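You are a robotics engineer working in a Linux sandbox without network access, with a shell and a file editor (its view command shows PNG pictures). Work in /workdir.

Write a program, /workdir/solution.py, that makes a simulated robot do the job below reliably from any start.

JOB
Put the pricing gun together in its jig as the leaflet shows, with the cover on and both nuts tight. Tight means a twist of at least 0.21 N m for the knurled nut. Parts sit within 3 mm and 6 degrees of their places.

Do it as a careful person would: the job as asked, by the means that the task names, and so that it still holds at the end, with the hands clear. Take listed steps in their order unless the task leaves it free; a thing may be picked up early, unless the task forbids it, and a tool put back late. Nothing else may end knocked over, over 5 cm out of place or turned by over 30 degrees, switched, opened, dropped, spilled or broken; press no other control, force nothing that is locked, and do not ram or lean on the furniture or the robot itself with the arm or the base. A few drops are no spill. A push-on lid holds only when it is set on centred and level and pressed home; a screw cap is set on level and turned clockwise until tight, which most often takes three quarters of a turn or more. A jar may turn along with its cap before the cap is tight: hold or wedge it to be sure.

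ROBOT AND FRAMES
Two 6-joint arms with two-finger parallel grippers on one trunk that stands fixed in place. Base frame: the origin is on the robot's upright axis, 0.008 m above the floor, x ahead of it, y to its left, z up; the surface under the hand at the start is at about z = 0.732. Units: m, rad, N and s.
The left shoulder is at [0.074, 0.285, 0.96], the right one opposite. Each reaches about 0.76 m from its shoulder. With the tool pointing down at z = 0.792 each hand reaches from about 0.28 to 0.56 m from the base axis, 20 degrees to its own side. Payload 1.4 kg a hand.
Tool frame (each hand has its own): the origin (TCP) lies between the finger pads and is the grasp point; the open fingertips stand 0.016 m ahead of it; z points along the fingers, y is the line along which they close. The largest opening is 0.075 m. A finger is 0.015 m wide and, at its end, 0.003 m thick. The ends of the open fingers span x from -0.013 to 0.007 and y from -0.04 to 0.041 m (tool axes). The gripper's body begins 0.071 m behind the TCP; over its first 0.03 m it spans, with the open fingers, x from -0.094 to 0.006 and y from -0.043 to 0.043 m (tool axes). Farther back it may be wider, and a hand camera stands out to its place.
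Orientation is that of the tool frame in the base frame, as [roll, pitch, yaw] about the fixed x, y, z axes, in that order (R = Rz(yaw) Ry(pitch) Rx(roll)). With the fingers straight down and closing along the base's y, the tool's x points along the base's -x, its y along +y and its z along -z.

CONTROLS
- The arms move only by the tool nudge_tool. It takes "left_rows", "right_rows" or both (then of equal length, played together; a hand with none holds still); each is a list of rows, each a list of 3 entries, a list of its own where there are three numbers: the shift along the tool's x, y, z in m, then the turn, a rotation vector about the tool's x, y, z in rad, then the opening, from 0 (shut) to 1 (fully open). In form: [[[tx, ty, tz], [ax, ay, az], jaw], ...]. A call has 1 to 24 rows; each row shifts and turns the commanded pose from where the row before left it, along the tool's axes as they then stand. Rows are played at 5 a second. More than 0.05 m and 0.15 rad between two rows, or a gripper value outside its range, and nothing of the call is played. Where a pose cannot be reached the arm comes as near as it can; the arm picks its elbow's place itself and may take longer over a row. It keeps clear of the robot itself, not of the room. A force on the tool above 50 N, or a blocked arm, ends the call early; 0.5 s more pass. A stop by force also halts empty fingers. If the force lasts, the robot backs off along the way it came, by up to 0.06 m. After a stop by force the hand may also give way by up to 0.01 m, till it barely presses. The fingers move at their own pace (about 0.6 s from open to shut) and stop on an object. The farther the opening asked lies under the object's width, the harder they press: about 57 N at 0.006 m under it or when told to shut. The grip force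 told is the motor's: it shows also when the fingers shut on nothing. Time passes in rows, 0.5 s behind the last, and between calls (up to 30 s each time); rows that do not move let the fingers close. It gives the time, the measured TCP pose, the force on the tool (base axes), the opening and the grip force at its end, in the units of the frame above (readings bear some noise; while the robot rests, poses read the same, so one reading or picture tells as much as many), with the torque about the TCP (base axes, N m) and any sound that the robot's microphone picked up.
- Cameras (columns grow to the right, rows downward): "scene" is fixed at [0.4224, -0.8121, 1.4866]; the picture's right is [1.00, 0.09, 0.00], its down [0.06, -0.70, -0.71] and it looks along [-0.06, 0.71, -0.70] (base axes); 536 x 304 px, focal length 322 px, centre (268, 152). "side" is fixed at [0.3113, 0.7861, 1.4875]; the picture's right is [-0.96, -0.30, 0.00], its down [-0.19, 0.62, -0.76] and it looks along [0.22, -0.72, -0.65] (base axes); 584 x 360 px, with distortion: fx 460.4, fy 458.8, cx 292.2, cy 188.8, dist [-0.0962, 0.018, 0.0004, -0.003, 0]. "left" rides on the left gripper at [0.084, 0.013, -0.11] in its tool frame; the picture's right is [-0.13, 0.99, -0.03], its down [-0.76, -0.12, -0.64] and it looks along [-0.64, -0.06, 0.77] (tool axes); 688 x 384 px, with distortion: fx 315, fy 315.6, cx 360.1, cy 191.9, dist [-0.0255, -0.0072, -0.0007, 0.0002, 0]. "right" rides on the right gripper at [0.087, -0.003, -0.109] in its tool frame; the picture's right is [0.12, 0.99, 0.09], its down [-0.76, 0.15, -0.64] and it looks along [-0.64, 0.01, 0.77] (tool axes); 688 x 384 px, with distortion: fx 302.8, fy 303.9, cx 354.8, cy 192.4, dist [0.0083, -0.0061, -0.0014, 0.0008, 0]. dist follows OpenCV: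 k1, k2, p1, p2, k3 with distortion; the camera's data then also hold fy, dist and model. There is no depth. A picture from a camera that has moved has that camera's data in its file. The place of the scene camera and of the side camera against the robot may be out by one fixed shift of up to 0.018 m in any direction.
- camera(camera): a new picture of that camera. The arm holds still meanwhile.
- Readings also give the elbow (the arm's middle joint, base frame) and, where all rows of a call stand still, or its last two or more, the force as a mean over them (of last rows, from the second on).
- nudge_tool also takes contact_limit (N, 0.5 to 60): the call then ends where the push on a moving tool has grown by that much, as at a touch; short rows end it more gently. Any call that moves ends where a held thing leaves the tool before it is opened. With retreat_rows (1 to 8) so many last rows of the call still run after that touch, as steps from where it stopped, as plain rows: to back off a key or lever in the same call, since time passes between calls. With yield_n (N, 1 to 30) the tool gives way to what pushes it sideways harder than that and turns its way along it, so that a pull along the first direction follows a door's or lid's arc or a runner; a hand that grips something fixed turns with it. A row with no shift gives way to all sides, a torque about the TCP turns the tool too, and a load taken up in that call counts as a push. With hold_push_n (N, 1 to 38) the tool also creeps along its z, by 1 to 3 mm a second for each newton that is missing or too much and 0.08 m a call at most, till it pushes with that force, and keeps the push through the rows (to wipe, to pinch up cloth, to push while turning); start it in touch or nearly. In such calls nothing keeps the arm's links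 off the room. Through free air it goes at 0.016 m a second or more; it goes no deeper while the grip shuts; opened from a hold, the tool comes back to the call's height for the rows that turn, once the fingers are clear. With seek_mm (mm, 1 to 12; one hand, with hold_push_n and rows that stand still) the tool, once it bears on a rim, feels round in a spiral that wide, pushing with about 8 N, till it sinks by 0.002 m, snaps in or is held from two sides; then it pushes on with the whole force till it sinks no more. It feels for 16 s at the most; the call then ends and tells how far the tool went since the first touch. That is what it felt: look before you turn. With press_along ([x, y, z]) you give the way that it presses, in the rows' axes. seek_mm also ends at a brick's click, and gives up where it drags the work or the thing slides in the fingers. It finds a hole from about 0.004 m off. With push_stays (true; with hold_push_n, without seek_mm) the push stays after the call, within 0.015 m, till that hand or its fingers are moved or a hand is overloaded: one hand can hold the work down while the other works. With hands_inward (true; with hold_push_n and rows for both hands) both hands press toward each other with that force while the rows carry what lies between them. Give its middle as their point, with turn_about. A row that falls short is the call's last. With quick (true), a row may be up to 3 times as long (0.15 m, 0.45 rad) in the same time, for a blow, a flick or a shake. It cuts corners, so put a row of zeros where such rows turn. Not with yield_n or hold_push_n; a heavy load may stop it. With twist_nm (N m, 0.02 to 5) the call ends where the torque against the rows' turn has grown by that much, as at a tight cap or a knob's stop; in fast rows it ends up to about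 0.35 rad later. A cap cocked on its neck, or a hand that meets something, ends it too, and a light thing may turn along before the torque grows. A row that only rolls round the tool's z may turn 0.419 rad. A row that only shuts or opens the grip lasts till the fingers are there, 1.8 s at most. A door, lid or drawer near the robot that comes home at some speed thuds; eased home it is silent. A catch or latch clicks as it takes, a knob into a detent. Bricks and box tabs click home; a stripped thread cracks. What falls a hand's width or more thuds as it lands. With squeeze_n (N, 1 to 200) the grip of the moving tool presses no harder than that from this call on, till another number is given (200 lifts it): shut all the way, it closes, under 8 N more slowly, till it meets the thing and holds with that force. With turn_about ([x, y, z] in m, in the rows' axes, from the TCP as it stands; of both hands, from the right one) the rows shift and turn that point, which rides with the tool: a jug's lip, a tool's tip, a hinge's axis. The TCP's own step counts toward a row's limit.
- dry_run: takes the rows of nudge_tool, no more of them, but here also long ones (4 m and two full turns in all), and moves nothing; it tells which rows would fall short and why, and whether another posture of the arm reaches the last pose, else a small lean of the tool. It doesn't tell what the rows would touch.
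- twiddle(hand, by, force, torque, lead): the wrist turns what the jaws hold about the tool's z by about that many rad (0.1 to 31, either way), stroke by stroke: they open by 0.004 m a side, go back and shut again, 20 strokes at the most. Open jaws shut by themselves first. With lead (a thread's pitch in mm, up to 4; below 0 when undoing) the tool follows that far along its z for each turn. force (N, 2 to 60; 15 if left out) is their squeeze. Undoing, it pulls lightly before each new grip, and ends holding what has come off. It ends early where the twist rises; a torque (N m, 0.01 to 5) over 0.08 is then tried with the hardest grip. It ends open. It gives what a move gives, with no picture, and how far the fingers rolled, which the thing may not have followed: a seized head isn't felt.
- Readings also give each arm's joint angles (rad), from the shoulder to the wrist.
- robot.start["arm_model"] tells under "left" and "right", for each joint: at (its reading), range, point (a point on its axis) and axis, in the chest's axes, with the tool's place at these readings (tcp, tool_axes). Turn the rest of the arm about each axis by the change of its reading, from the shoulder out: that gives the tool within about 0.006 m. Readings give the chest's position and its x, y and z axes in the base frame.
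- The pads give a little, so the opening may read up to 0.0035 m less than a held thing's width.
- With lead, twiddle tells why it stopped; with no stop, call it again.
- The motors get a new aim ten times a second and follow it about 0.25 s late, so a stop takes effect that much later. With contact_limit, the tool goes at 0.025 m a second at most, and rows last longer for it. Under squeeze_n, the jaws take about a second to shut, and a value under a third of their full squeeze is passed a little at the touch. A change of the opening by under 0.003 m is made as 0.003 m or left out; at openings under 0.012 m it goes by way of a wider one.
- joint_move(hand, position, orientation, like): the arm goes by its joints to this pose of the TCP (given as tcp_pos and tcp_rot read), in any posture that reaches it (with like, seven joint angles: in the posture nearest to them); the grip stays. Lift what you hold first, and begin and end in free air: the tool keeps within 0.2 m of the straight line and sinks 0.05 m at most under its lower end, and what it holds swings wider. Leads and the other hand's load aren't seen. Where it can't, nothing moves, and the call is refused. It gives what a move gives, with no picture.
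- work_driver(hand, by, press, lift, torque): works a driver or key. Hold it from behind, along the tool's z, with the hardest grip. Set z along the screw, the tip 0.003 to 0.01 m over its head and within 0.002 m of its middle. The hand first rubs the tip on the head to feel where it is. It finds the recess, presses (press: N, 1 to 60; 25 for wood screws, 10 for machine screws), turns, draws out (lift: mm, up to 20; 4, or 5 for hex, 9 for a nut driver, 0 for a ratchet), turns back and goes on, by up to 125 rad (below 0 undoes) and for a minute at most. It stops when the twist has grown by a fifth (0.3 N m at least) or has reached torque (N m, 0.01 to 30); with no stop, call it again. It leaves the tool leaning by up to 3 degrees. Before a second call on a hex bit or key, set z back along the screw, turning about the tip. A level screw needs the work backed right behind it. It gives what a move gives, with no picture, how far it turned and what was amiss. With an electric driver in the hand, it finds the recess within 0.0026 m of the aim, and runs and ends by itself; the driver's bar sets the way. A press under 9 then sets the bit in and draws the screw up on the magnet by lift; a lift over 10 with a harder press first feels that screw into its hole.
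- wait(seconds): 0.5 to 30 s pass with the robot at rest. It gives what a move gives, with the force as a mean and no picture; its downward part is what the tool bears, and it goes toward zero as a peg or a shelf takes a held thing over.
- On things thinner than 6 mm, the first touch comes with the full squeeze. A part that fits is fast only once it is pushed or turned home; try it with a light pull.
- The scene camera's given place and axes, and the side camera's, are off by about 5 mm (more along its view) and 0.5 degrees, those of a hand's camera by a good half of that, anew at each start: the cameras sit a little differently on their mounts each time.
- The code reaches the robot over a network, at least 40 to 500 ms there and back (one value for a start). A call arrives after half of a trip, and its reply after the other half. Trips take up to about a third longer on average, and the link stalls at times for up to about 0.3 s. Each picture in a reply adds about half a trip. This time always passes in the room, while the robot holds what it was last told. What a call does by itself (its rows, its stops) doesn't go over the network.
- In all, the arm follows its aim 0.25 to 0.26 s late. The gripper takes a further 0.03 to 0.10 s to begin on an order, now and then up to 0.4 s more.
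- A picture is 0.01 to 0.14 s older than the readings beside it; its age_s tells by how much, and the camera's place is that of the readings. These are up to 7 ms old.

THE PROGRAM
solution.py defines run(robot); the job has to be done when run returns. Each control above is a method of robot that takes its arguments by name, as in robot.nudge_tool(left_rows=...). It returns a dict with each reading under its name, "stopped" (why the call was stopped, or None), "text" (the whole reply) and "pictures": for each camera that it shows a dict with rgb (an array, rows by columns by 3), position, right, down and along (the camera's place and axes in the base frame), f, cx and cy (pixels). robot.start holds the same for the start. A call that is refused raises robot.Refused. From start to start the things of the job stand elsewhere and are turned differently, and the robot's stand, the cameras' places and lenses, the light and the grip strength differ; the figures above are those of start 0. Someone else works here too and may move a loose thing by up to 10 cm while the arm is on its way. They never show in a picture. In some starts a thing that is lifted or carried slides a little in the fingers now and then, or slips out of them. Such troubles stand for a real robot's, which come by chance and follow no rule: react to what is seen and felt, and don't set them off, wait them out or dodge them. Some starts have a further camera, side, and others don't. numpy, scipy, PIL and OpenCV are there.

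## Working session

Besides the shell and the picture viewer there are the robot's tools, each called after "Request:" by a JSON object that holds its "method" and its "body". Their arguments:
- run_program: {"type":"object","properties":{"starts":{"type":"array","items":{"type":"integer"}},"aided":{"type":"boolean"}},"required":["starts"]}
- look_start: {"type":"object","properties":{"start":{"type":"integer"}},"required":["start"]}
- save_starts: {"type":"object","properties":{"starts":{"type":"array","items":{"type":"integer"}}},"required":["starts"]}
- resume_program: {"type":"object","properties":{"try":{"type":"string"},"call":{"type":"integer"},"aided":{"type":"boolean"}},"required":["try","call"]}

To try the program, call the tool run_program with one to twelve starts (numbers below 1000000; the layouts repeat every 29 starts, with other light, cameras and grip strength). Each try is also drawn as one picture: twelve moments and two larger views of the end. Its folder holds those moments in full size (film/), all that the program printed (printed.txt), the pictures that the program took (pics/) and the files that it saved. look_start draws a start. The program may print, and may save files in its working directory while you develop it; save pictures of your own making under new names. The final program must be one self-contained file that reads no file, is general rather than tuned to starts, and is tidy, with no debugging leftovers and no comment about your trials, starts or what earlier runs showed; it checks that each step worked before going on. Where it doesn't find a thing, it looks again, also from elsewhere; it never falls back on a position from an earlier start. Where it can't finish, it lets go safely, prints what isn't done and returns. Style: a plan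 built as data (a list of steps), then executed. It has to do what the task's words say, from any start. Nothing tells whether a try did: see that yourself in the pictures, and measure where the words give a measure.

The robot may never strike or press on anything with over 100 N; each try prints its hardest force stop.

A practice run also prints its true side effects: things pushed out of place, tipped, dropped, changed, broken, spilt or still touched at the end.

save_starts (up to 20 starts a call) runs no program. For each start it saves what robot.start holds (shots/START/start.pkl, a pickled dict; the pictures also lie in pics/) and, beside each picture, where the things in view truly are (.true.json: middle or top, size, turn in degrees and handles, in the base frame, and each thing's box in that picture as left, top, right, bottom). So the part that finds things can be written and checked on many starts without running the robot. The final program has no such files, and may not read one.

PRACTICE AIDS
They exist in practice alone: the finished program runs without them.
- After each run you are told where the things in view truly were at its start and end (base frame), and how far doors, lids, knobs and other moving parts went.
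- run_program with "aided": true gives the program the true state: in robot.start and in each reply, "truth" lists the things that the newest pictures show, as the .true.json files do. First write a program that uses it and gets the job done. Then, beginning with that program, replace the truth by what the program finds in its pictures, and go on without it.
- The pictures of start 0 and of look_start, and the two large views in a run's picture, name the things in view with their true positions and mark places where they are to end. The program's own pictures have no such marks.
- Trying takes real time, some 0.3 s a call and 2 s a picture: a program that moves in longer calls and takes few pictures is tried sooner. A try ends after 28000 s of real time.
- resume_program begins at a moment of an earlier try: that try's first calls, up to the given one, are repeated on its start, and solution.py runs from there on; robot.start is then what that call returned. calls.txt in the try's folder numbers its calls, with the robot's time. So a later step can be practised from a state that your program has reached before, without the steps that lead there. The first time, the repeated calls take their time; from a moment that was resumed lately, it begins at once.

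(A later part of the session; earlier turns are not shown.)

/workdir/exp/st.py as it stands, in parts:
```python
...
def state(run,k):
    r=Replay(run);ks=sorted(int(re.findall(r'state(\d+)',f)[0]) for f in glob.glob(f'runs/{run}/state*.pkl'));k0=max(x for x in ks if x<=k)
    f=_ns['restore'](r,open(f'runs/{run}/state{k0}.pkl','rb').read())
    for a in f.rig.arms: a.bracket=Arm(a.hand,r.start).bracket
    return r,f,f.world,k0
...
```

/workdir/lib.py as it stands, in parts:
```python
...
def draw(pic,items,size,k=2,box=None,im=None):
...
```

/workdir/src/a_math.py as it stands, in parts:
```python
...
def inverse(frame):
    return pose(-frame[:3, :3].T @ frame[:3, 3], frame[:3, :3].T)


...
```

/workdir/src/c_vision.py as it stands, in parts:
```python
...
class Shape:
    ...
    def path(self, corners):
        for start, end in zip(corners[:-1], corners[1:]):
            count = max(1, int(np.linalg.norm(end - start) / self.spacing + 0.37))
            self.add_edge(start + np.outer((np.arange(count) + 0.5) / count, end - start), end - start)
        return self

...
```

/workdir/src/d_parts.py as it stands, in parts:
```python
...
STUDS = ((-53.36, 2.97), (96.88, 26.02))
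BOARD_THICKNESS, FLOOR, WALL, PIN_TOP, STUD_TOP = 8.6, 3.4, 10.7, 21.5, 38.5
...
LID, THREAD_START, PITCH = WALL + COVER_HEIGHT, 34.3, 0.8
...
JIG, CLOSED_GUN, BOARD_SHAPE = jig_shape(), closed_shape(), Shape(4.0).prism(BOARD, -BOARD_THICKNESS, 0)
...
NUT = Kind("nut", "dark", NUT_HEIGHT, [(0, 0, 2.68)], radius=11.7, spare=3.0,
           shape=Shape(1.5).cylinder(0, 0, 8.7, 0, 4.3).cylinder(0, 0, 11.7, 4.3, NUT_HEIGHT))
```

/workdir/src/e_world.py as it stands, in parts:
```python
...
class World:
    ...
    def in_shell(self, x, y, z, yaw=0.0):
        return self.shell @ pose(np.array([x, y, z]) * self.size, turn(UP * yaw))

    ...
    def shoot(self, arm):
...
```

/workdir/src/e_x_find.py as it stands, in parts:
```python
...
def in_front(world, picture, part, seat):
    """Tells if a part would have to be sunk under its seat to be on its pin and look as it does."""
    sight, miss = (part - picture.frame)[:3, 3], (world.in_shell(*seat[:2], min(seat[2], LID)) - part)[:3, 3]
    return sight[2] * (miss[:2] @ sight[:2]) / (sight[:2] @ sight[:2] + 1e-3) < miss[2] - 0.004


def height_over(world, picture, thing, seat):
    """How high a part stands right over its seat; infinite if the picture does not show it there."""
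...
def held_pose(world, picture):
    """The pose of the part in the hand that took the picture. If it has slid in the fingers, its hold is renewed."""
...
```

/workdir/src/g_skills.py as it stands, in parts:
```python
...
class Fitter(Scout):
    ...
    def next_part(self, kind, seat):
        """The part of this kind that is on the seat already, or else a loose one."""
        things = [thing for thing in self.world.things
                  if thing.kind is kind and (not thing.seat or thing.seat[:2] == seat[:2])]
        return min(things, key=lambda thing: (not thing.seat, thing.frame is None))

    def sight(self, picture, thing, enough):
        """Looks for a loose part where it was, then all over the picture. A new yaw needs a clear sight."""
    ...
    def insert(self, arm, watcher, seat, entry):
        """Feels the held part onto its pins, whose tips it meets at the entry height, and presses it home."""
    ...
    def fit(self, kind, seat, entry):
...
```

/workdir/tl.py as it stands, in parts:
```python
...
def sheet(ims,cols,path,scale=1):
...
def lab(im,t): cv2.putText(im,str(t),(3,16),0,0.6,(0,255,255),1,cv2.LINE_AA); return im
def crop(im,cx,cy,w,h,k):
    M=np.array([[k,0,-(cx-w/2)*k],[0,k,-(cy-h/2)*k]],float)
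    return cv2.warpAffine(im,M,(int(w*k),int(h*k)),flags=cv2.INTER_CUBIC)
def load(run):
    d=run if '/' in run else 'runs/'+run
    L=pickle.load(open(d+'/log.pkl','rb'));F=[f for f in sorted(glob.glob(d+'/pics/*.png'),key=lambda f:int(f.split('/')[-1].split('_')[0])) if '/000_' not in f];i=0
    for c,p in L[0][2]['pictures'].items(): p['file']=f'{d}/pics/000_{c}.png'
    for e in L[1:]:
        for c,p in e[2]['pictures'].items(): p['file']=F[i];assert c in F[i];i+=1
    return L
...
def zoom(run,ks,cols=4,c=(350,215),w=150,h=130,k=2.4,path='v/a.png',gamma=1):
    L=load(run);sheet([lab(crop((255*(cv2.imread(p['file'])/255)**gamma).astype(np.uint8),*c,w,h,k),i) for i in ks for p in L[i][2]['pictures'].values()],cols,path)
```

Request:
{"method": "run_program", "body": {"starts": [1052,1055], "aided": true}}

```text
start 1052: the program ran to its end; ended at 561 s after 369 calls; force stops 0; side effects: none; picture: runs/031_start1052/film.png
truly, at the start (base frame, m): price label roll middle [0.428, -0.183, 0.769], turned -11.0 degrees; guide roller middle [0.463, -0.279, 0.769], turned 106.0 degrees; feed wheel middle [0.526, -0.312, 0.769], turned -15.0 degrees; ink roller middle [0.616, -0.26, 0.76], turned 106.0 degrees; print head middle [0.607, 0.185, 0.769], turned 168.0 degrees; trigger lever middle [0.506, 0.27, 0.769], turned 57.0 degrees; pricing gun cover middle [0.356, 0.175, 0.768], turned -100.0 degrees; knurled nut middle [0.589, -0.168, 0.765], turned 63.0 degrees; knurled nut middle [0.589, -0.3, 0.765], turned 56.0 degrees; pricing gun parts board middle [0.443, 0.017, 0.758], turned -92.0 degrees; pricing gun shell middle [0.507, 0.013, 0.778], turned -92.0 degrees
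truly, at the end (base frame, m): price label roll middle [0.543, 0.031, 0.773], turned 9.0 degrees; guide roller middle [0.546, 0.081, 0.773], turned 161.0 degrees; feed wheel middle [0.472, 0.083, 0.773], turned 14.0 degrees; print head middle [0.513, 0.108, 0.773], turned -91.0 degrees; trigger lever middle [0.482, -0.018, 0.773], turned -93.0 degrees; pricing gun cover middle [0.507, 0.013, 0.78], turned -93.0 degrees; knurled nut middle [0.512, 0.068, 0.796], turned -37.0 degrees; knurled nut middle [0.529, -0.088, 0.796], turned 73.0 degrees; pricing gun parts board middle [0.443, 0.017, 0.758], turned -92.0 degrees; pricing gun shell middle [0.507, 0.013, 0.778], turned -93.0 degrees
find the jig and the parts
lay the nuts ready
fit the print head
  the print head slipped out of the fingers
fit the ink roller
fit the feed wheel
fit the label roll
fit the guide roller
fit the trigger
put the cover on
screw on the nut at the head
  the nut takes a twist of 0.44 N m
screw on the nut at the handle
  the nut takes a twist of 0.45 N m
set the trigger straight
take the hands clear
The pricing gun is together, with both nuts tight.

start 1055: the program ran to its end; ended at 522 s after 344 calls; force stops 0; side effects: none; picture: runs/031_start1055/film.png
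truly, at the start (base frame, m): price label roll middle [0.452, -0.133, 0.763], turned 28.0 degrees; guide roller middle [0.421, -0.167, 0.763], turned 133.0 degrees; feed wheel middle [0.383, -0.234, 0.763], turned -104.0 degrees; ink roller middle [0.573, -0.261, 0.754], turned 170.0 degrees; print head middle [0.609, 0.175, 0.763], turned -76.0 degrees; trigger lever middle [0.481, 0.351, 0.763], turned -55.0 degrees; pricing gun cover middle [0.382, 0.244, 0.761], turned -99.0 degrees; knurled nut middle [0.649, -0.114, 0.75], turned 134.0 degrees; knurled nut middle [0.525, -0.072, 0.759], turned 18.0 degrees; pricing gun parts board middle [0.455, 0.097, 0.752], turned -91.0 degrees; pricing gun shell middle [0.519, 0.095, 0.772], turned -91.0 degrees
truly, at the end (base frame, m): price label roll middle [0.554, 0.113, 0.767], turned 86.0 degrees; print head middle [0.523, 0.19, 0.767], turned -92.0 degrees; trigger lever middle [0.494, 0.063, 0.767], turned -91.0 degrees; pricing gun cover middle [0.519, 0.096, 0.773], turned -92.0 degrees; knurled nut middle [0.542, -0.005, 0.79], turned 5.0 degrees; knurled nut middle [0.524, 0.15, 0.79], turned -123.0 degrees; pricing gun parts board middle [0.455, 0.098, 0.752], turned -91.0 degrees; pricing gun shell middle [0.519, 0.095, 0.772], turned -92.0 degrees; pen pot middle [0.552, 0.645, 0.792], turned -112.0 degrees
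find the jig and the parts
lay the nuts ready
fit the print head
fit the ink roller
fit the feed wheel
fit the label roll
fit the guide roller
fit the trigger
put the cover on
screw on the nut at the head
  the nut takes a twist of 0.41 N m
screw on the nut at the handle
  the nut takes a twist of 0.44 N m
set the trigger straight
take the hands clear
The pricing gun is together, with both nuts tight.
```

```bash
cd /workdir && export OMP_NUM_THREADS=1 && python exp/fin.py 031; grep -E "offset|plan end" runs/031_*/dbg.txt | cut -c1-120; awk '/STEP screw on the nut at the handle/,/strokes/' runs/031_start1055/dbg.txt | cut -c1-170; for d in runs/02[035678]_* runs/031_*; do awk -v d=$d '/STEP screw on the nut at the handle/{f=1} f&&/plan nut/{t=$5} f&&/TRY/{n++} f&&/strokes/{print d, t, n; exit}' $d/dbg.txt; done | sort -k2 -n | awk '{printf "%s:%s:%s ", substr($1,6),$2,$3}'
```

```text
031_start1052 9 worst nut 1.6 yaw 2 tilt 0 | trigger [0.2 0.9 0.5] 0 | shell 0.0 -1 | board 0.0 0
031_start1055 9 worst nut 1.6 yaw 1 tilt 0 | trigger [0.9 0.2 0.5] 1 | shell 1.0 -1 | board 1.0 0
runs/031_start1052/dbg.txt:368   offset 0.98 122.0 [-0.97 -0.08 -0.54  0.11  0.01  0.19] True
runs/031_start1055/dbg.txt:343   offset 0.99 123.0 [ 0.83 -0.06 -0.2   0.1  -0.08  0.91] True
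262 STEP screw on the nut at the handle 377.4
262 plan nut right 34.89 13.45 False
265  sight nut 0.77 [ 1.72  1.4  -0.73 -0.07  0.04 -0.  ] True
268  sight nut 0.57 [ 1.05  1.33 -0.36  0.01 -0.05 -0.  ] True
269  at grip [-0.06  0.41 -0.99] [1.6 0.6 1.3]
270  shut 23.2 24.18
271   hold 0.66 0.62 [-3.74  0.11  1.38  0.1  -0.31 -0.07]
271   slid? 0.71 0.64 4.62 [-5.06 -0.11  3.14  0.23 -0.6  -0.17]
273   hold 0.57 0.62 [ 0.4  -0.15 -0.27  0.03  0.22 -0.  ]
273   slid? 0.69 0.57 0.39 [-2.29  0.12  3.36  0.12 -0.29 -0.09]
273  hover [ -3.27  -0.93 -17.91] [-0.52 -0.32  0.36] True
276   hold 0.63 0.63 [ 0.91 -0.05 -0.85 -0.04  0.3   0.03]
276   slid? 0.66 0.63 0.45 [-2.68 -0.19  3.99 -0.05 -0.47  0.05]
276  hover [ 0.67  0.06 -1.15] [-0.15 -0.09  0.1 ] True
278   hold 0.76 0.6 [ 1.48 -0.24 -1.8  -0.08  1.01  0.08]
278  TRY nut miss [-1.11 -0.01  5.81] lag [2.85 1.92 8.17] [-0.5 -0.1  1.1]
280   hold 0.7 0.62 [ 1.6  -0.03 -1.91 -0.01  0.72  0.01]
280   slid? 0.8 0.69 0.81 [ 3.01 -0.29 -3.97 -0.3   1.27  0.24]
280  PUSH nut miss [-0.89 -0.06  5.74] lag [2.45 1.48 7.01] [6.8 4.7 1.4]
280   over nut 0.74 55.62 [ 0.34  0.13 -1.12 -0.48  0.1   0.  ] True
282   over nut 0.74 92.0 [ 0.44  0.46 -1.28 -0.56 -0.37 -0.  ] True
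282 strokes left 130.0 40.0
026_start1023:-9.99:1 020_start66:-9.96:1 031_start1052:-9.95:1 023_start82:0.0:1 023_start81:4.91:1 027_start1043:4.91:1 028_start1044:4.91:1 020_start72:4.92:1 026_start1032:4.93:1 025_start83:4.94:1 025_start87:4.94:1 026_start1029:4.94:1 028_start1045:4.94:1 025_start88:4.96:1 020_start68:4.97:1 027_start1040:4.97:1 020_start74:5.0:1 025_start86:5.0:1 026_start1028:5.0:1 026_start1031:5.0:1 027_start1038:5.01:1 027_start88:5.01:1 027_start1039:5.02:1 023_start75:5.05:1 026_start1024:5.06:1 020_start67:5.07:1 025_start90:5.08:1 028_start1047:5.14:1 026_start1025:9.89:1 020_start65:9.9:1 027_start1033:9.92:1 028_start1033:9.92:1 028_start1050:9.93:1 023_start76:9.94:1 025_start85:9.95:1 026_start1021:9.95:2 023_start85:9.97:2 028_start1042:9.98:1 020_start70:10.01:1 026_start1022:10.02:1 026_start1027:10.04:2 026_start1030:14.86:1 020_start71:14.9:1 027_start1035:14.9:2 023_start79:14.94:1 025_start91:14.99:1 028_start1048:15.0:2 025_start73:15.02:1 027_start1036:15.02:1 023_start84:19.86:1 027_start1037:19.89:1 028_start1049:19.91:1 023_start77:19.94:1 023_start78:19.96:1 025_start80:19.96:1 025_start92:19.96:1 027_start1041:19.97:1 028_start1041:19.98:1 025_start89:20.0:1 028_start1046:20.0:1 027_start1034:20.06:1 020_start73:24.93:1 023_start80:24.96:1 031_start1055:34.89:1 025_start69:34.91:1 026_start1026:34.95:1 
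```

```bash
cd /workdir && cat exp/st.py lib.py; cat src/c_vision.py; ls runs/031_start1055/*.pkl; cat runs/029_start1055/pics/311_right.json
```

```text
"""helpers: world state at a checkpoint of a run, then pictures"""
import sys,glob,re; sys.path.insert(0,'/workdir')
import lib
from lib import *
from exp.ev import shot
lib.note=lambda *a:None
_s=open('/workdir/exp/dev.py').read();_ns=lib.__dict__;exec('import pickle as _pk\n'+_s[_s.index('def restore'):_s.index('def note')],_ns)
def state(run,k):
    r=Replay(run);ks=sorted(int(re.findall(r'state(\d+)',f)[0]) for f in glob.glob(f'runs/{run}/state*.pkl'));k0=max(x for x in ks if x<=k)
    f=_ns['restore'](r,open(f'runs/{run}/state{k0}.pkl','rb').read())
    for a in f.rig.arms: a.bracket=Arm(a.hand,r.start).bracket
    return r,f,f.world,k0
def cams(r,a,b): return [k for k in range(a,min(b+1,len(r.L))) if r.L[k][0]=='camera']
import glob as _g
for _f in sorted(_g.glob('/workdir/src/*.py')): exec(compile(open(_f).read(),_f,'exec'))
from tl import *
np.set_printoptions(precision=3,suppress=True,linewidth=170)
def draw(pic,items,size,k=2,box=None,im=None):
    if im is None:
        im=np.ascontiguousarray(pic.rgb[...,::-1])
    x0,y0,w,h=box or (0,0,pic.width,pic.height)
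    im=cv2.warpAffine(im,np.array([[k,0,-x0*k],[0,k,-y0*k]],float),(int(w*k),int(h*k)),flags=cv2.INTER_CUBIC)
    for n,(sh,seen) in enumerate(items):
        o=Outline(pic,sh,seen,size)
        if len(o.points)==0: continue
        for u in (o.place(seen)[0]-[x0,y0])*k: cv2.circle(im,(int(u[0]*8),int(u[1]*8)),6,[(0,255,255),(0,255,0),(255,0,255)][n%3],-1,cv2.LINE_AA,3)
    return im
KINDS={'print head':HEAD,'ink roller':INK,'feed wheel':FEED,'price label roll':ROLL,'guide roller':GUIDE,'trigger lever':TRIGGER,'pricing gun cover':COVER,'knurled nut':NUT}
def true_things(W,T):
    sh=[t for t in T if t['name']=='pricing gun shell'][0]
    S=pose([*sh['centre'][:2],sh['foot_top_z'][0]],turn(UP*sh['yaw']*DEG));C=W.shell@inverse(S)
    return [(KINDS[t['name']],C@pose(np.array(t['centre'])-UP*KINDS[t['name']].height*W.size/2,turn(UP*t['yaw']*DEG)),t) for t in T if t['name'] in KINDS]
def all_truth(L):
    out={}
    for e in L:
        for t in e[2].get('truth') or []: out[(t['name'],tuple(np.round(t.get('centre',[0]),2)) if 'nut' in t['name'] else 0)]=t
    return list(out.values())
def note(*a): print(*a)
def inspect(W,p,th,fr): return Inspection(W,p,th).best(fr)


# ---------------------------------------------------------------- pictures

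class Picture:
    """A camera picture with its lens; points are given in the camera's own frame."""

    def __init__(self, data):
        self.rgb = np.asarray(data["rgb"], np.uint8)
        self.height, self.width = self.rgb.shape[:2]
        self.focal = np.array([data["f"], data.get("fy", data["f"])], float)
        self.centre = np.array([data["cx"], data["cy"]], float) - 0.5
        self.lens = np.array(data.get("dist", np.zeros(5)), float)
        left, _, right = np.linalg.svd(np.column_stack([data["right"], data["down"], data["along"]]))
        self.frame = pose(data["position"], left @ right)
        self.soft = cv2.GaussianBlur(self.rgb.astype(np.float32), (0, 0), 0.7)
        self.level = cv2.GaussianBlur(self.soft.mean(2), (0, 0), 2.0) + 25
        self.hidden = np.zeros((self.height, self.width), np.uint8)
        self.maps = {}
        self.tones = None

    def set_reference(self, colour):
        """Keeps lightness, redness and blueness as logarithms against a colour."""
        red, green, blue = np.moveaxis(np.log((self.soft + 8) / (np.float32(colour) + 8)), 2, 0)
        self.tones = (red + green + blue) / 3, red - green, blue - green

    def edge_maps(self, blur):
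        """For eight directions, how clearly an edge runs at or near each pixel."""
        if blur not in self.maps and blur == 0:
            right, down = (cv2.Sobel(self.soft, cv2.CV_32F, i, 1 - i, scale=1 / 8) for i in (1, 0))
            xx, xy, yy = (np.einsum("ijk,ijk->ij", a, b) for a, b in ((right, right), (right, down), (down, down)))
            slopes = np.sqrt(np.abs([xx * float(c * c) + xy * float(2 * c * s) + yy * float(s * s)
                                     for c, s in ring(0, 0, 1, 16)[:8]])) / self.level
            clear = np.maximum(slopes - np.roll(slopes, 4, 0) - 0.015, 0)
            self.maps[0] = (255 * clear / (clear + 0.07)).astype(np.uint8)
        elif blur not in self.maps:
            disc = cv2.getStructuringElement(cv2.MORPH_ELLIPSE, (2 * (blur // 2) + 1,) * 2)
            self.maps[blur] = np.array([cv2.GaussianBlur(cv2.dilate(m, disc), (0, 0), blur * 0.7)
                                        for m in self.edge_maps(0)])
        return self.maps[blur]

    def project(self, points):
        depth = np.maximum(points[..., 2], 1e-3)
        x, y = (np.clip(points[..., i] / depth, -1.7, 1.7) for i in (0, 1))
        k1, k2, p1, p2, k3 = self.lens
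        r2 = x * x + y * y
        near = np.minimum(r2, 2.6)
        gain = 1 + near * (k1 + near * (k2 + near * k3))
        bent = np.stack([x * gain + 2 * p1 * x * y + p2 * (r2 + 2 * x * x),
                         y * gain + p1 * (r2 + 2 * y * y) + 2 * p2 * x * y], -1)
        return bent * self.focal + self.centre

    def pixels(self, world_points):
        return self.project(apply(inverse(self.frame), world_points))

    def rays(self, pixels):
        flat = (np.asarray(pixels, float).reshape(-1, 1, 2) - self.centre) / self.focal
        flat = cv2.undistortPoints(flat, np.eye(3), self.lens)[:, 0]
        return np.column_stack([flat, np.ones(len(flat))])

    def on_level(self, pixels, height):
        """Where the pixels' rays meet a level plane, in the base frame."""
        rays = self.rays(pixels) @ self.frame[:3, :3].T
        return self.frame[:3, 3] + rays * ((height - self.frame[2, 3]) / np.minimum(rays[:, 2:], -0.02))

    def shows(self, pixels, border=3):
        column, row = np.round(pixels[..., 0]).astype(int), np.round(pixels[..., 1]).astype(int)
        inside = (column >= border) & (column < self.width - border) & (row >= border) & (row < self.height - border)
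        return inside & (self.hidden[row.clip(0, self.height - 1), column.clip(0, self.width - 1)] == 0)


def likeness(picture, colour):
    """How much each pixel looks like the named colour, from 0 to 1."""
    light, red, blue = picture.tones
    if colour in ("pale", "dark"):
        plain = (2 - np.hypot(red - 0.11, blue - 0.02) / 0.11).clip(0, 1)
        return plain * (light * (2.5 if colour == "pale" else -1.6)).clip(0, 1)
    return {"blue": lambda: (blue - red - 0.15) * 4, "purple": lambda: (np.minimum(red, blue) - 0.1) * 5,
            "red": lambda: (red + np.minimum(0.45 * blue, -blue) - 0.35) * 4,
            "orange": lambda: (np.minimum(red, -1.5 * blue) - 0.25) * 2}[colour]().clip(0, 1)


def sample(image, pixels):
    grid = np.asarray(pixels, np.float32).reshape(len(pixels), -1, 2)
    values = cv2.remap(image, grid[..., 0], grid[..., 1], cv2.INTER_LINEAR, borderMode=cv2.BORDER_REPLICATE)
    return values.reshape(np.shape(pixels)[:-1] + image.shape[2:])


def paint(mask, pixels, hull=False):
    corners = np.round(np.asarray(pixels) * 8).astype(np.int32)
    cv2.fillPoly(mask, [cv2.convexHull(corners) if hull else corners], 1, cv2.LINE_8, 3)


def paint_prism(mask, foot, top):
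    paint(mask, top)
    for i in range(len(top)):
        paint(mask, [foot[i - 1], foot[i], top[i], top[i - 1]])


# ---------------------------------------------------------------- shapes

def ring(x, y, radius, count=24):
    angles = np.arange(count) * 2 * np.pi / count
    return np.column_stack([x + radius * np.cos(angles), y + radius * np.sin(angles)])


def at_height(outline, z):
    return np.column_stack([outline, np.full(len(outline), z)])


def inset(outline, depth):
    """A counter-clockwise outline moved inward."""
    along = unit(np.roll(outline, -1, 0) - outline)
    after = np.column_stack([-along[:, 1], along[:, 0]])
    before = np.roll(after, 1, 0)
    return outline + depth * (before + after) / (1 + np.sum(before * after, 1, keepdims=True))


class Shape:
    """Upright prisms and cylinders, in mm, with the edges that a camera can see on them."""

    def __init__(self, spacing=2.0):
        self.spacing = spacing
        self.points, self.tangents = np.zeros((0, 3)), np.zeros((0, 3))
        self.prisms, self.cylinders = [], []

    def add_edge(self, points, tangents):
        self.points = np.vstack([self.points, points])
        self.tangents = np.vstack([self.tangents, unit(np.broadcast_to(tangents, np.shape(points)))])

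    def path(self, corners):
        for start, end in zip(corners[:-1], corners[1:]):
            count = max(1, int(np.linalg.norm(end - start) / self.spacing + 0.37))
            self.add_edge(start + np.outer((np.arange(count) + 0.5) / count, end - start), end - start)
        return self

    def circle(self, x, y, z, radius):
        around = ring(0, 0, 1, max(12, int(7 * radius / self.spacing)))
        self.add_edge(at_height(around * radius + [x, y], z), at_height(around[:, ::-1] * [-1, 1], 0))
        return self

    def cylinder(self, x, y, radius, low, high):
        self.cylinders.append((x, y, radius, low, high))
        return self.circle(x, y, low, radius).circle(x, y, high, radius)

    def prism(self, outline, low, high, edges=True):
        outline = np.array(outline, float)
        self.prisms.append((outline, low, high))
        for z in (low, high) if edges else ():
            self.path(at_height(np.vstack([outline, outline[:1]]), z))
        return self

    def uprights(self, corners, low, high):
        for x, y in corners:
            self.path(np.array([[x, y, low], [x, y, high]], float))
        return self

    def edges(self, eye):
        """Edge points and their tangents, with the cylinders' flanks as they are seen from the eye."""
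        points, tangents = [self.points], [self.tangents]
        for x, y, radius, low, high in self.cylinders:
            away = np.hypot(eye[0] - x, eye[1] - y)
            count = int((high - low) / min(self.spacing, 2.0) + 0.37)
            heights = low + (np.arange(count) + 0.5) * (high - low) / max(count, 1)
            for side in (-1, 1):
                angle = np.arctan2(eye[1] - y, eye[0] - x) + side * np.arccos(min(radius / away, 1))
                flank = [x + radius * np.cos(angle), y + radius * np.sin(angle)]
                points.append(np.column_stack([np.tile(flank, (count, 1)), heights]))
                tangents.append(np.tile(UP, (count, 1)))
        return np.vstack(points), np.vstack(tangents)

    def blocks(self, points, eye, grow=-0.1):
        """Which of the points this shape hides from the eye."""
        way = eye - points
        rise = np.where(np.abs(way[:, 2]) < 1e-6, 1e-6, way[:, 2])
        blocked = np.zeros(len(points), bool)

        def within(low, high):
            ends = np.sort([(low - grow - points[:, 2]) / rise, (high + grow - points[:, 2]) / rise], 0).clip(0, 1)
            index = np.flatnonzero((ends[1] > ends[0]) & ~blocked)
            start = points[index, :2] + way[index, :2] * ends[0, index, None]
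            return index, start, way[index, :2] * (ends[1] - ends[0])[index, None]

        for x, y, radius, low, high in self.cylinders:
            index, start, run = within(low, high)
            share = (np.sum(([x, y] - start) * run, 1) / (np.sum(run * run, 1) + 1e-12)).clip(0, 1)
            blocked[index] = np.linalg.norm(start + run * share[:, None] - [x, y], axis=1) < radius + grow
        for outline, low, high in self.prisms:
            index, start, run = within(low, high)
            corners = inset(outline, -grow)
            sides = np.roll(corners, -1, 0) - corners
            offset, run = corners - start[:, None], run[:, None] + 1e-9
            slant = cross2(run, sides) + 1e-12
            on_ray, on_side = cross2(offset, sides) / slant, cross2(offset, run) / slant
            ahead = (on_side >= 0) & (on_side < 1) & (on_ray > 0)
            blocked[index] = np.any(ahead & (on_ray < 1), 1) | (ahead.sum(1) % 2 == 1)
        return blocked

    def silhouette(self, picture, seen, size):
        """The pixels that the shape covers; seen is its pose in the camera's frame."""
        mask = np.zeros((picture.height, picture.width), np.uint8)
        for outline, low, high in self.prisms:
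            paint_prism(mask, *(picture.project(apply(seen, at_height(outline, z) * size)) for z in (low, high)))
        for x, y, radius, low, high in self.cylinders:
            rims = np.vstack([at_height(ring(x, y, radius), z) for z in (low, high)])
            paint(mask, picture.project(apply(seen, rims * size)), hull=True)
        return mask


# ---------------------------------------------------------------- fitting shapes to pictures

class Outline:
    """The visible edge points of a shape in a picture; others are (shape, pose in the camera) that may hide it."""

    def __init__(self, picture, shape, seen, size, others=()):
        eye = inverse(seen)[:3, 3] / size
        points, tangents = shape.edges(eye)
        index = np.flatnonzero(~shape.blocks(points, eye))
        self.possible = len(index)
        in_camera = apply(seen, points[index] * size)
        keep = (in_camera[:, 2] > 0.03) & picture.shows(picture.project(in_camera))
        for other, other_seen in others:
            back = inverse(other_seen)
            keep[keep] = ~other.blocks(apply(back, in_camera[keep]) / size, back[:3, 3] / size, grow=1.2)
        self.picture, self.index = picture, index[keep]
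        self.points, self.tangents = points[self.index] * size, tangents[self.index]

    def place(self, seen):
        """Pixels, edge normals, and how far each point moves along its normal with a step of the pose."""
        in_camera = apply(seen, self.points)
        pixels = self.picture.project(in_camera)
        flow = np.stack([self.picture.project(in_camera + 1e-5 * axis) - pixels for axis in seen[:3, :3].T], 1) * 1e5
        normals = unit(np.einsum("nij,ni->nj", flow, self.tangents))[:, ::-1] * [-1, 1]
        by_shift = np.einsum("nij,nj->ni", flow, normals)
        return pixels, normals, np.hstack([by_shift, np.cross(self.points, by_shift)])


def profiles(image, pixels, normals, reach):
    """The image's slope across each edge point, at offsets along the normal."""
    offsets = np.arange(-reach - 1, reach + 1.01, 0.5)
    across = pixels[:, None] + offsets[:, None] * normals[:, None]
    along = (normals[:, ::-1] * [-1, 1])[:, None]
    values = sum(sample(image, across + k * along) for k in (-1.0, 0.0, 1.0)) / 3
    return offsets[1:-1], values[:, 2:] - values[:, :-2]


def nearest_peaks(offsets, slopes, width, enough):
    """For each profile the offset and height of the best peak, near ones preferred."""
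    left, middle, right = slopes[:, :-2], slopes[:, 1:-1], slopes[:, 2:]
    merit = np.tanh(middle / enough) * np.exp(-0.5 * (offsets[1:-1] / width) ** 2)
    merit = np.where((middle >= left) & (middle > right), merit, 0)
    best = (np.arange(len(slopes)), merit.argmax(1))
    between = 0.5 * (left[best] - right[best]) / np.minimum(left[best] - 2 * middle[best] + right[best], -1e-9)
    return offsets[1:-1][best[1]] + 0.5 * between.clip(-1, 1), np.where(merit[best] > 0, middle[best], 0)


def find_edges(picture, pixels, normals, reach):
    offsets, slopes = profiles(picture.soft, pixels, normals, reach)
    contrast = np.linalg.norm(slopes, axis=2) / sample(picture.level, pixels)[:, None]
    misses, heights = nearest_peaks(offsets, contrast, reach * 0.6, 0.15)
    return misses, ((heights - 0.02) / 0.07).clip(0, 1)


def robust_step(jacobian, misses, weights, width, noise, off_prior, stiffness):
    step = np.zeros(6)
    for _ in range(4):
        trust = weights / (1 + ((misses - jacobian @ step) / width) ** 2) ** 2 / noise ** 2
        information = jacobian.T @ (jacobian * trust[:, None])
        step = np.linalg.solve(information + stiffness, jacobian.T @ (trust * misses) - stiffness @ off_prior)
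    return step, information


def fit_silhouette(picture, shape, guess, doubt, size, likeness, others=(), reaches=(24, 14, 8, 5, 3)):
    """Pulls the shape's outer contour onto the border of the region that has its colour."""
    seen, stiffness = guess, np.linalg.inv(doubt)
    for reach in reaches:
        outline = Outline(picture, shape, seen, size, others)
        if len(outline.points) < 8:
            break
        pixels, normals, jacobian = outline.place(seen)
        mask = shape.silhouette(picture, seen, size).astype(np.float32)
        inward = np.round(sample(mask, pixels + 1.8 * normals) - sample(mask, pixels - 1.8 * normals))
        offsets, slopes = profiles(likeness, pixels, normals, reach)
        slopes = slopes * inward[:, None] * picture.shows(pixels[:, None] + offsets[:, None] * normals[:, None])
        misses, heights = nearest_peaks(offsets, slopes, reach * 0.8, 0.3)
        step, _ = robust_step(jacobian, misses, ((heights - 0.04) / 0.1).clip(0, 1), reach * 0.6,
                              max(1.0, reach / 3), step_between(guess, seen), stiffness)
        seen = stepped(seen, step)
    return seen


class Fit:
    """A shape's pose in the camera's frame, refined on its edges; shift is how many pixels it is from the prior."""

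    def __init__(self, picture, shape, start, prior, doubt, size, others=(), reaches=(3, 2, 2, 1.5)):
        self.seen, self.information = start, np.zeros((6, 6))
        self.support = self.visible = self.count = self.merit = self.shift = 0
        outline = Outline(picture, shape, start, size, others)
        if len(outline.points) < 8:
            return
        stiffness = np.linalg.inv(doubt)
        for reach in reaches:
            pixels, normals, jacobian = outline.place(self.seen)
            misses, weights = find_edges(picture, pixels, normals, reach)
            step, self.information = robust_step(jacobian, misses, weights, reach * 0.6, 0.8,
                                                 step_between(prior, self.seen), stiffness)
            self.seen = stepped(self.seen, step)
        agreeing = np.minimum(2 * weights, 1) * (np.abs(misses - jacobian @ step) < 0.7)
        self.count, self.support = agreeing.sum(), agreeing.mean()
        self.visible = len(agreeing) / outline.possible
        off_prior = step_between(prior, self.seen)
        self.merit = self.support - 0.004 * off_prior @ stiffness @ off_prior
        self.shift = np.sqrt(np.mean((jacobian @ off_prior) ** 2))


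def search(picture, shape, guess, doubt, size, others=()):
    """Poses near the guess at which the shape's edges lie on edges of the picture, the best first."""
    outline = Outline(picture, shape, guess, size, others)
    if len(outline.points) < 8:
        return [guess]
    random = np.random.default_rng(0)
    chosen = random.permutation(len(outline.points))[:220]
    pixels, normals, _ = (values[chosen] for values in outline.place(guess))
    direction = np.round(np.arctan2(normals[:, 1], normals[:, 0]) * 8 / np.pi).astype(int) % 8
    root = np.linalg.cholesky(doubt)
    flow = np.array([(picture.project(apply(stepped(guess, 1e-3 * step), outline.points[chosen])) - pixels).ravel()
                     for step in root.T]) * 1e3
    sway, modes = np.linalg.eigh(flow @ flow.T / len(pixels))
    sway = np.sqrt(np.maximum(sway, 1e-9))
    flow = (modes.T @ flow).astype(np.float32)

    def merits(tries, blur):
        spots = (pixels + 0.5 + (tries.astype(np.float32) @ flow).reshape(len(tries), -1, 2)).astype(np.int32)
        hits = picture.edge_maps(blur)[direction, spots[..., 1].clip(0, picture.height - 1),
                                       spots[..., 0].clip(0, picture.width - 1)]
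        return hits.mean(1) / 255 - 0.003 * np.sum(tries ** 2, 1)

    tries = random.normal(size=(2500, 6)) * np.where(sway > 2, 1.4, 0.5)
    for blur in (8, 4, 4, 2, 2, 0, 0)[0 if sway[-1] > 10 else 2 if sway[-1] > 4 else 4:]:
        best = tries[np.argsort(-merits(tries, blur))[:200]]
        leaders = []
        while len(best) and len(leaders) < 10:
            leaders.append(best[0])
            best = best[np.linalg.norm((best - best[0]) * sway, axis=1) > max(blur, 2.0)]
        jitter = np.minimum(0.6, max(blur, 1.2) * 0.6 / sway)
        tries = np.vstack([leaders, np.repeat(leaders, 70, 0) + random.normal(size=(70 * len(leaders), 6)) * jitter])
    return [stepped(guess, root @ modes @ leader) for leader in leaders]


def locate(picture, shape, guess, doubt, size, others=()):
    """The best fit of a shape near a guess, whose error has the covariance doubt."""
    starts = search(picture, shape, guess, doubt, size, others)[:3]
    return max((Fit(picture, shape, start, guess, doubt, size, others) for start in starts), key=lambda fit: fit.merit)
runs/031_start1055/log.pkl
runs/031_start1055/state0.pkl
runs/031_start1055/state125.pkl
runs/031_start1055/state143.pkl
runs/031_start1055/state161.pkl
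runs/031_start1055/state178.pkl
runs/031_start1055/state203.pkl
runs/031_start1055/state262.pkl
runs/031_start1055/state29.pkl
runs/031_start1055/state341.pkl
runs/031_start1055/state343.pkl
runs/031_start1055/state42.pkl
runs/031_start1055/state60.pkl
runs/031_start1055/state92.pkl
{"position": [0.5386, -0.1855, 0.8038], "right": [-0.5422, 0.84, 0.0226], "down": [0.3504, 0.2015, 0.9147], "along": [0.7637, 0.5038, -0.4036], "f": 289.3, "cx": 344.2, "cy": 185.0, "fy": 289.4, "dist": [-0.0089, 0.0143, 0.0, -0.0024, 0], "model": "radial", "age_s": 0.043}
```

```bash
cd /workdir && export OMP_NUM_THREADS=1 && python -c "
from tl import *
ims=[lab(crop((255*(cv2.imread(f'runs/029_start1055/pics/{k}_right.png')/255)**0.55).astype(np.uint8),330,175,110,110,3.6),k) for k in (305,307,311,313,315,317,319,321,323,325,327)]
sheet(ims,4,'v/a.png',0.9)
zoom('031_start1055',[265,268,271,273,276,278,280,282],4,(330,175),110,110,3.2,'v/b.png',0.55)
import json
for k in (305,307,311,313,315,317,319,321,323,325,327): print(k,json.load(open(f'runs/029_start1055/pics/{k}_right.json'))['position'])
L=load('031_start1055')
for k in [265,268,271,273,276,278,280,282]: print(k,L[k][2]['pictures']['right']['position'])
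"
```

```text
305 [0.4773, -0.2181, 0.8811]
307 [0.5339, -0.1872, 0.8251]
311 [0.5386, -0.1855, 0.8038]
313 [0.4311, -0.0827, 0.8771]
315 [0.428, -0.0841, 0.8644]
317 [0.4298, -0.0821, 0.8525]
319 [0.4286, -0.0837, 0.8588]
321 [0.4276, -0.0857, 0.8637]
323 [0.4264, -0.0875, 0.8499]
325 [0.4301, -0.0861, 0.8542]
327 [0.4307, -0.0857, 0.8784]
265 [ 0.4762 -0.2182  0.8785]
268 [ 0.5345 -0.1861  0.826 ]
271 [ 0.5357 -0.1855  0.8042]
273 [ 0.4319 -0.0829  0.8773]
276 [ 0.4292 -0.0847  0.8592]
278 [ 0.4315 -0.0841  0.8459]
280 [ 0.4324 -0.0833  0.8468]
282 [ 0.4297 -0.0848  0.8756]
```

View /workdir/v/a.png

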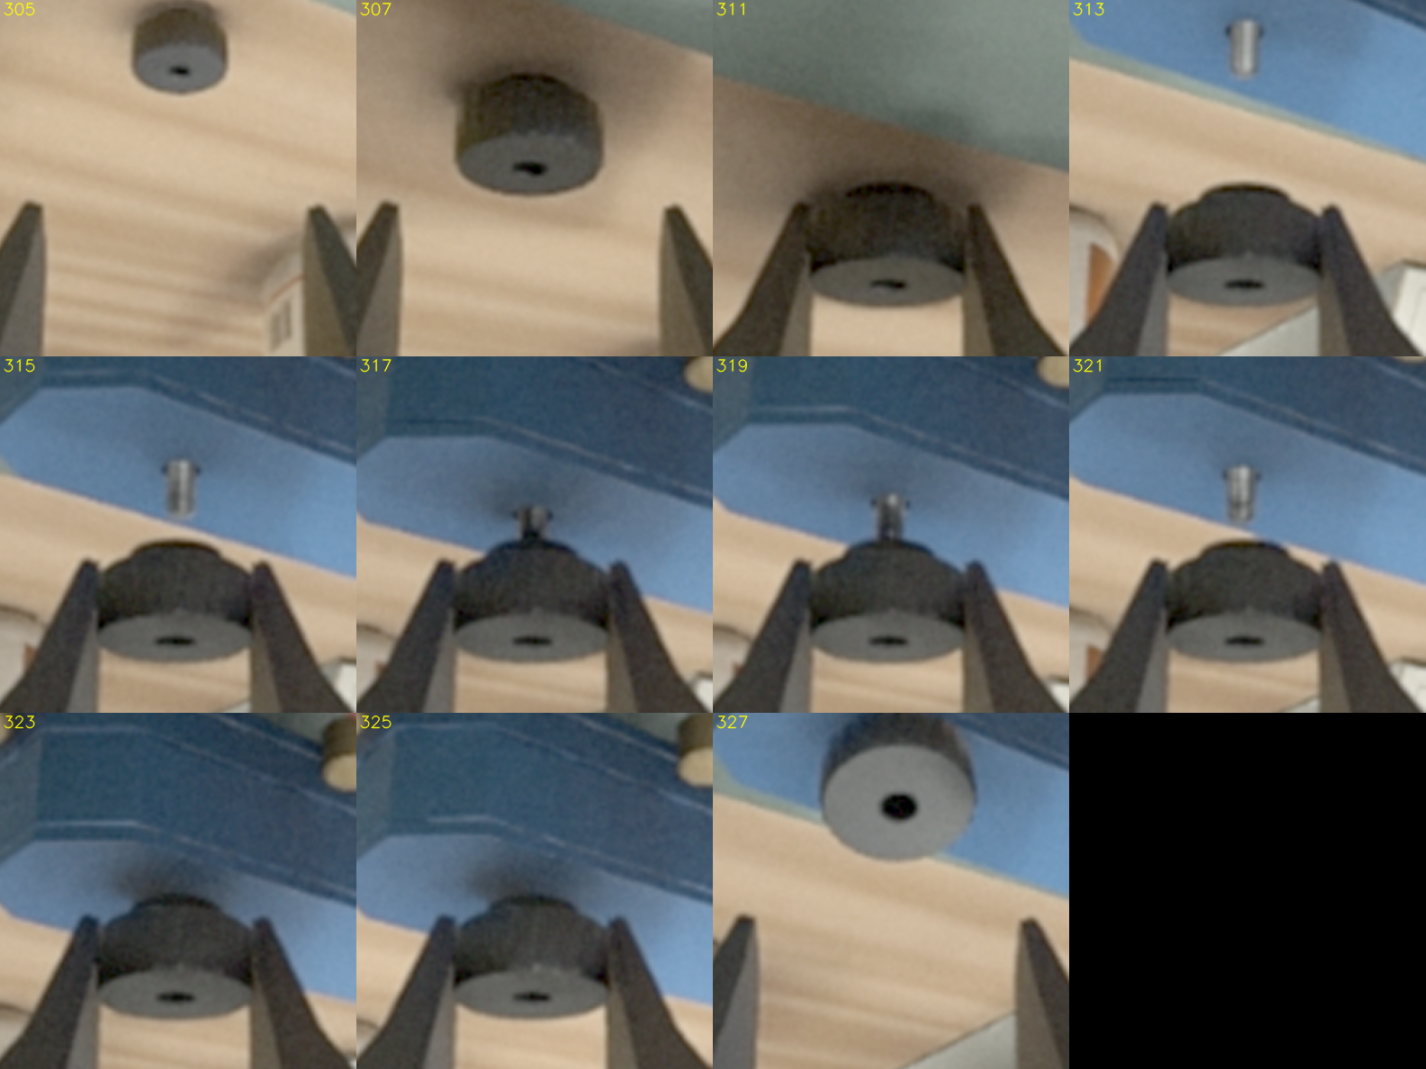

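View /workdir/v/b.png

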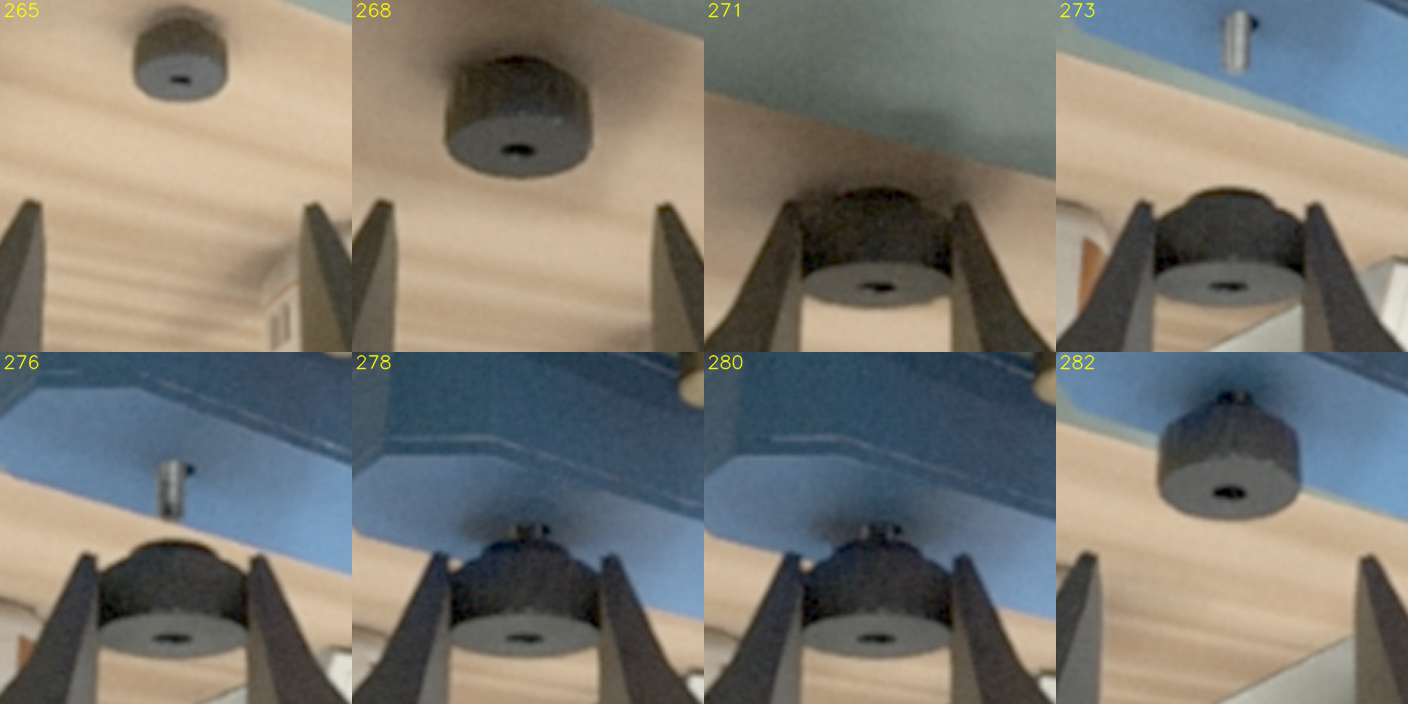

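```bash
cd /workdir && export OMP_NUM_THREADS=1 && cat > exp/r55.py <<'E'
import sys;sys.path.insert(0,'/workdir')
from exp.st import *
import json
def data(n,run='029_start1055'):
    f=glob.glob(f'runs/{run}/pics/{n:03d}_*.png')[0]
    return f.split('_')[-1][:-4],dict(json.load(open(f[:-3]+'json')),rgb=cv2.imread(f)[...,::-1].copy())
r,f,W,k0=state('031_start1055',262)
class Fake:
    n=0
    def camera(s,camera): h,d=data(s.n);assert h==camera;return dict(pictures={h:d})
fk=f.rig.robot=Fake()
def look(n,opening,anchor=True):
    fk.n=n;arm=f.rig.arms[data(n)[0]=='right'];arm.opening=opening;return W.look(arm) if anchor else W.shoot(arm)
def loud(*a):
    with np.printoptions(precision=2): print(fk.n,*[round(float(x),2) if isinstance(x,(float,np.floating)) else x for x in a])
if __name__=='__main__':
    lib.note=loud
    arm=f.rig.arms[1];seat=(*STUDS[1],THREAD_START);nut=f.next_part(NUT,seat)
    for n in (305,307): p=look(n,.040);f.sight(p,nut,.27)
    to=p.to_arm;p=look(311,.0232)
    arm.held=nut;arm.hold=inverse(arm.tool)@to@nut.frame;arm.hold[1,3]=0;print('kin hold',arm.hold[:3,3]*1e3)
    tool=p.frame@inverse(arm.mount);st=tool@arm.hold;st[2,3]=nut.frame[2,3];arm.hold=inverse(tool)@st;print('standing',arm.hold[:3,3]*1e3)
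    arm.hold=inverse(tool)@held_pose(W,p);print('hold',arm.hold[:3,3]*1e3)
    ims=[]
    for n in (311,313,315,317,319,321,323,325):
        p=look(n,.0232);part=held_pose(W,p);print('   miss',(W.in_shell(*STUDS[1],STUD_TOP)-part)[:3,3]*1e3,'hold',arm.hold[:3,3]*1e3,'to_arm',(p.to_arm@part-part)[:3,3]*1e3,p.fit.support,in_front(W,p,part,seat))
        if n>320: height_over(W,p,nut,seat)
        im=(255*(p.rgb[...,::-1]/255)**.55).astype(np.uint8)
        ims.append(lab(draw(p,[(NUT.shape,inverse(p.frame)@part),(CLOSED_GUN,inverse(p.frame)@W.shell)],W.size,4,(285,130,90,90),im),n))
    sheet(ims,4,'v/a.png')
E
python exp/r55.py
```

```text
305  sight nut 0.74 [-0.09  1.23 -0.75 -0.04  0.04  0.  ] True
307  sight nut 0.68 [ 0.89  0.16 -0.37 -0.06  0.08 -0.  ] True
kin hold [ 6.317  0.    19.117]
standing [ 6.711  0.003 19.677]
311   hold 0.62 0.6 [-3.26  0.2   1.25 -0.02 -1.19  0.04]
311   slid? 0.67 0.6 4.49 [-4.9   0.25  3.6  -0.12 -2.01  0.12]
hold [ 3.036  0.218 21.066]
311   hold 0.68 0.6 [-0.9   0.12  1.31 -0.01 -0.48  0.  ]
311   slid? 0.71 0.68 0.46 [-1.72 -0.24  2.56  0.33 -0.86 -0.2 ]
   miss [-115.831  101.205   49.302] hold [ 3.036  0.218 21.066] to_arm [-0. -0.  0.] 0.7241379 True
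313   hold 0.64 0.62 [-1.51 -0.28  2.1   0.11 -0.17 -0.05]
313   slid? 0.69 0.63 0.69 [-2.93 -0.16  4.2   0.22 -0.72 -0.14]
   miss [ -3.579  -2.696 -20.243] hold [ 3.036  0.218 21.066] to_arm [ 0.001 -0.028  2.572] 0.74339414 False
315   hold 0.61 0.62 [-1.52 -0.21  2.05  0.09 -0.03 -0.04]
315   slid? 0.66 0.6 0.87 [ 3.29  0.12 -4.34  0.48  0.89 -0.33]
   miss [-0.435  0.088 -6.892] hold [ 3.036  0.218 21.066] to_arm [-0.45   0.62   1.909] 0.7535316 False
317   hold 0.61 0.6 [ 0.94  0.   -1.1   0.01  0.31 -0.01]
317   slid? 0.67 0.61 0.63 [-2.9   0.06  4.15  0.07 -0.67 -0.05]
   miss [-0.158 -1.039  2.526] hold [ 3.036  0.218 21.066] to_arm [-1.093 -0.094  2.254] 0.81809723 False
319   hold 0.62 0.62 [-1.23 -0.18  1.7   0.07  0.02 -0.04]
319   slid? 0.68 0.61 0.58 [-2.78 -0.09  3.99  0.06 -0.62 -0.03]
   miss [ 0.211 -0.425 -0.502] hold [ 3.036  0.218 21.066] to_arm [0.123 0.223 2.331] 0.76775086 False
321   hold 0.63 0.62 [-1.43 -0.27  1.98  0.09 -0.09 -0.05]
321   slid? 0.68 0.62 0.64 [-2.87 -0.1   4.05  0.09 -0.51 -0.05]
   miss [ 1.171 -0.388 -6.288] hold [ 3.036  0.218 21.066] to_arm [ 0.737 -1.146  2.303] 0.7912249 False
321   over nut 0.68 54.59 [-0.39 -0.08 10.32  0.39 -0.19 -0.  ] True
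323   hold 0.65 0.59 [-0.63 -0.18  1.    0.06 -0.13 -0.03]
323   slid? 0.7 0.65 0.44 [-2.19 -0.08  3.3   0.06 -0.74 -0.03]
   miss [2.834 1.782 7.414] hold [ 3.036  0.218 21.066] to_arm [-0.062 -1.65   1.815] 0.8108957 False
323   over nut 0.67 55.65 [ 0.03  0.01 -4.19  0.43  0.25  0.  ] True
325   hold 0.56 0.61 [ 1.67 -0.25 -1.65  0.1  -0.13 -0.07]
325   slid? 0.64 0.55 0.47 [-2.25 -0.07  3.18  0.16 -0.07 -0.11]
   miss [5.471 2.942 6.282] hold [ 3.036  0.218 21.066] to_arm [ 0.994 -0.258  2.187] 0.8529644 False
325   over nut 0.61 48.93 [-0.19  0.01 -3.98 -0.33 -0.39 -0.  ] True
```

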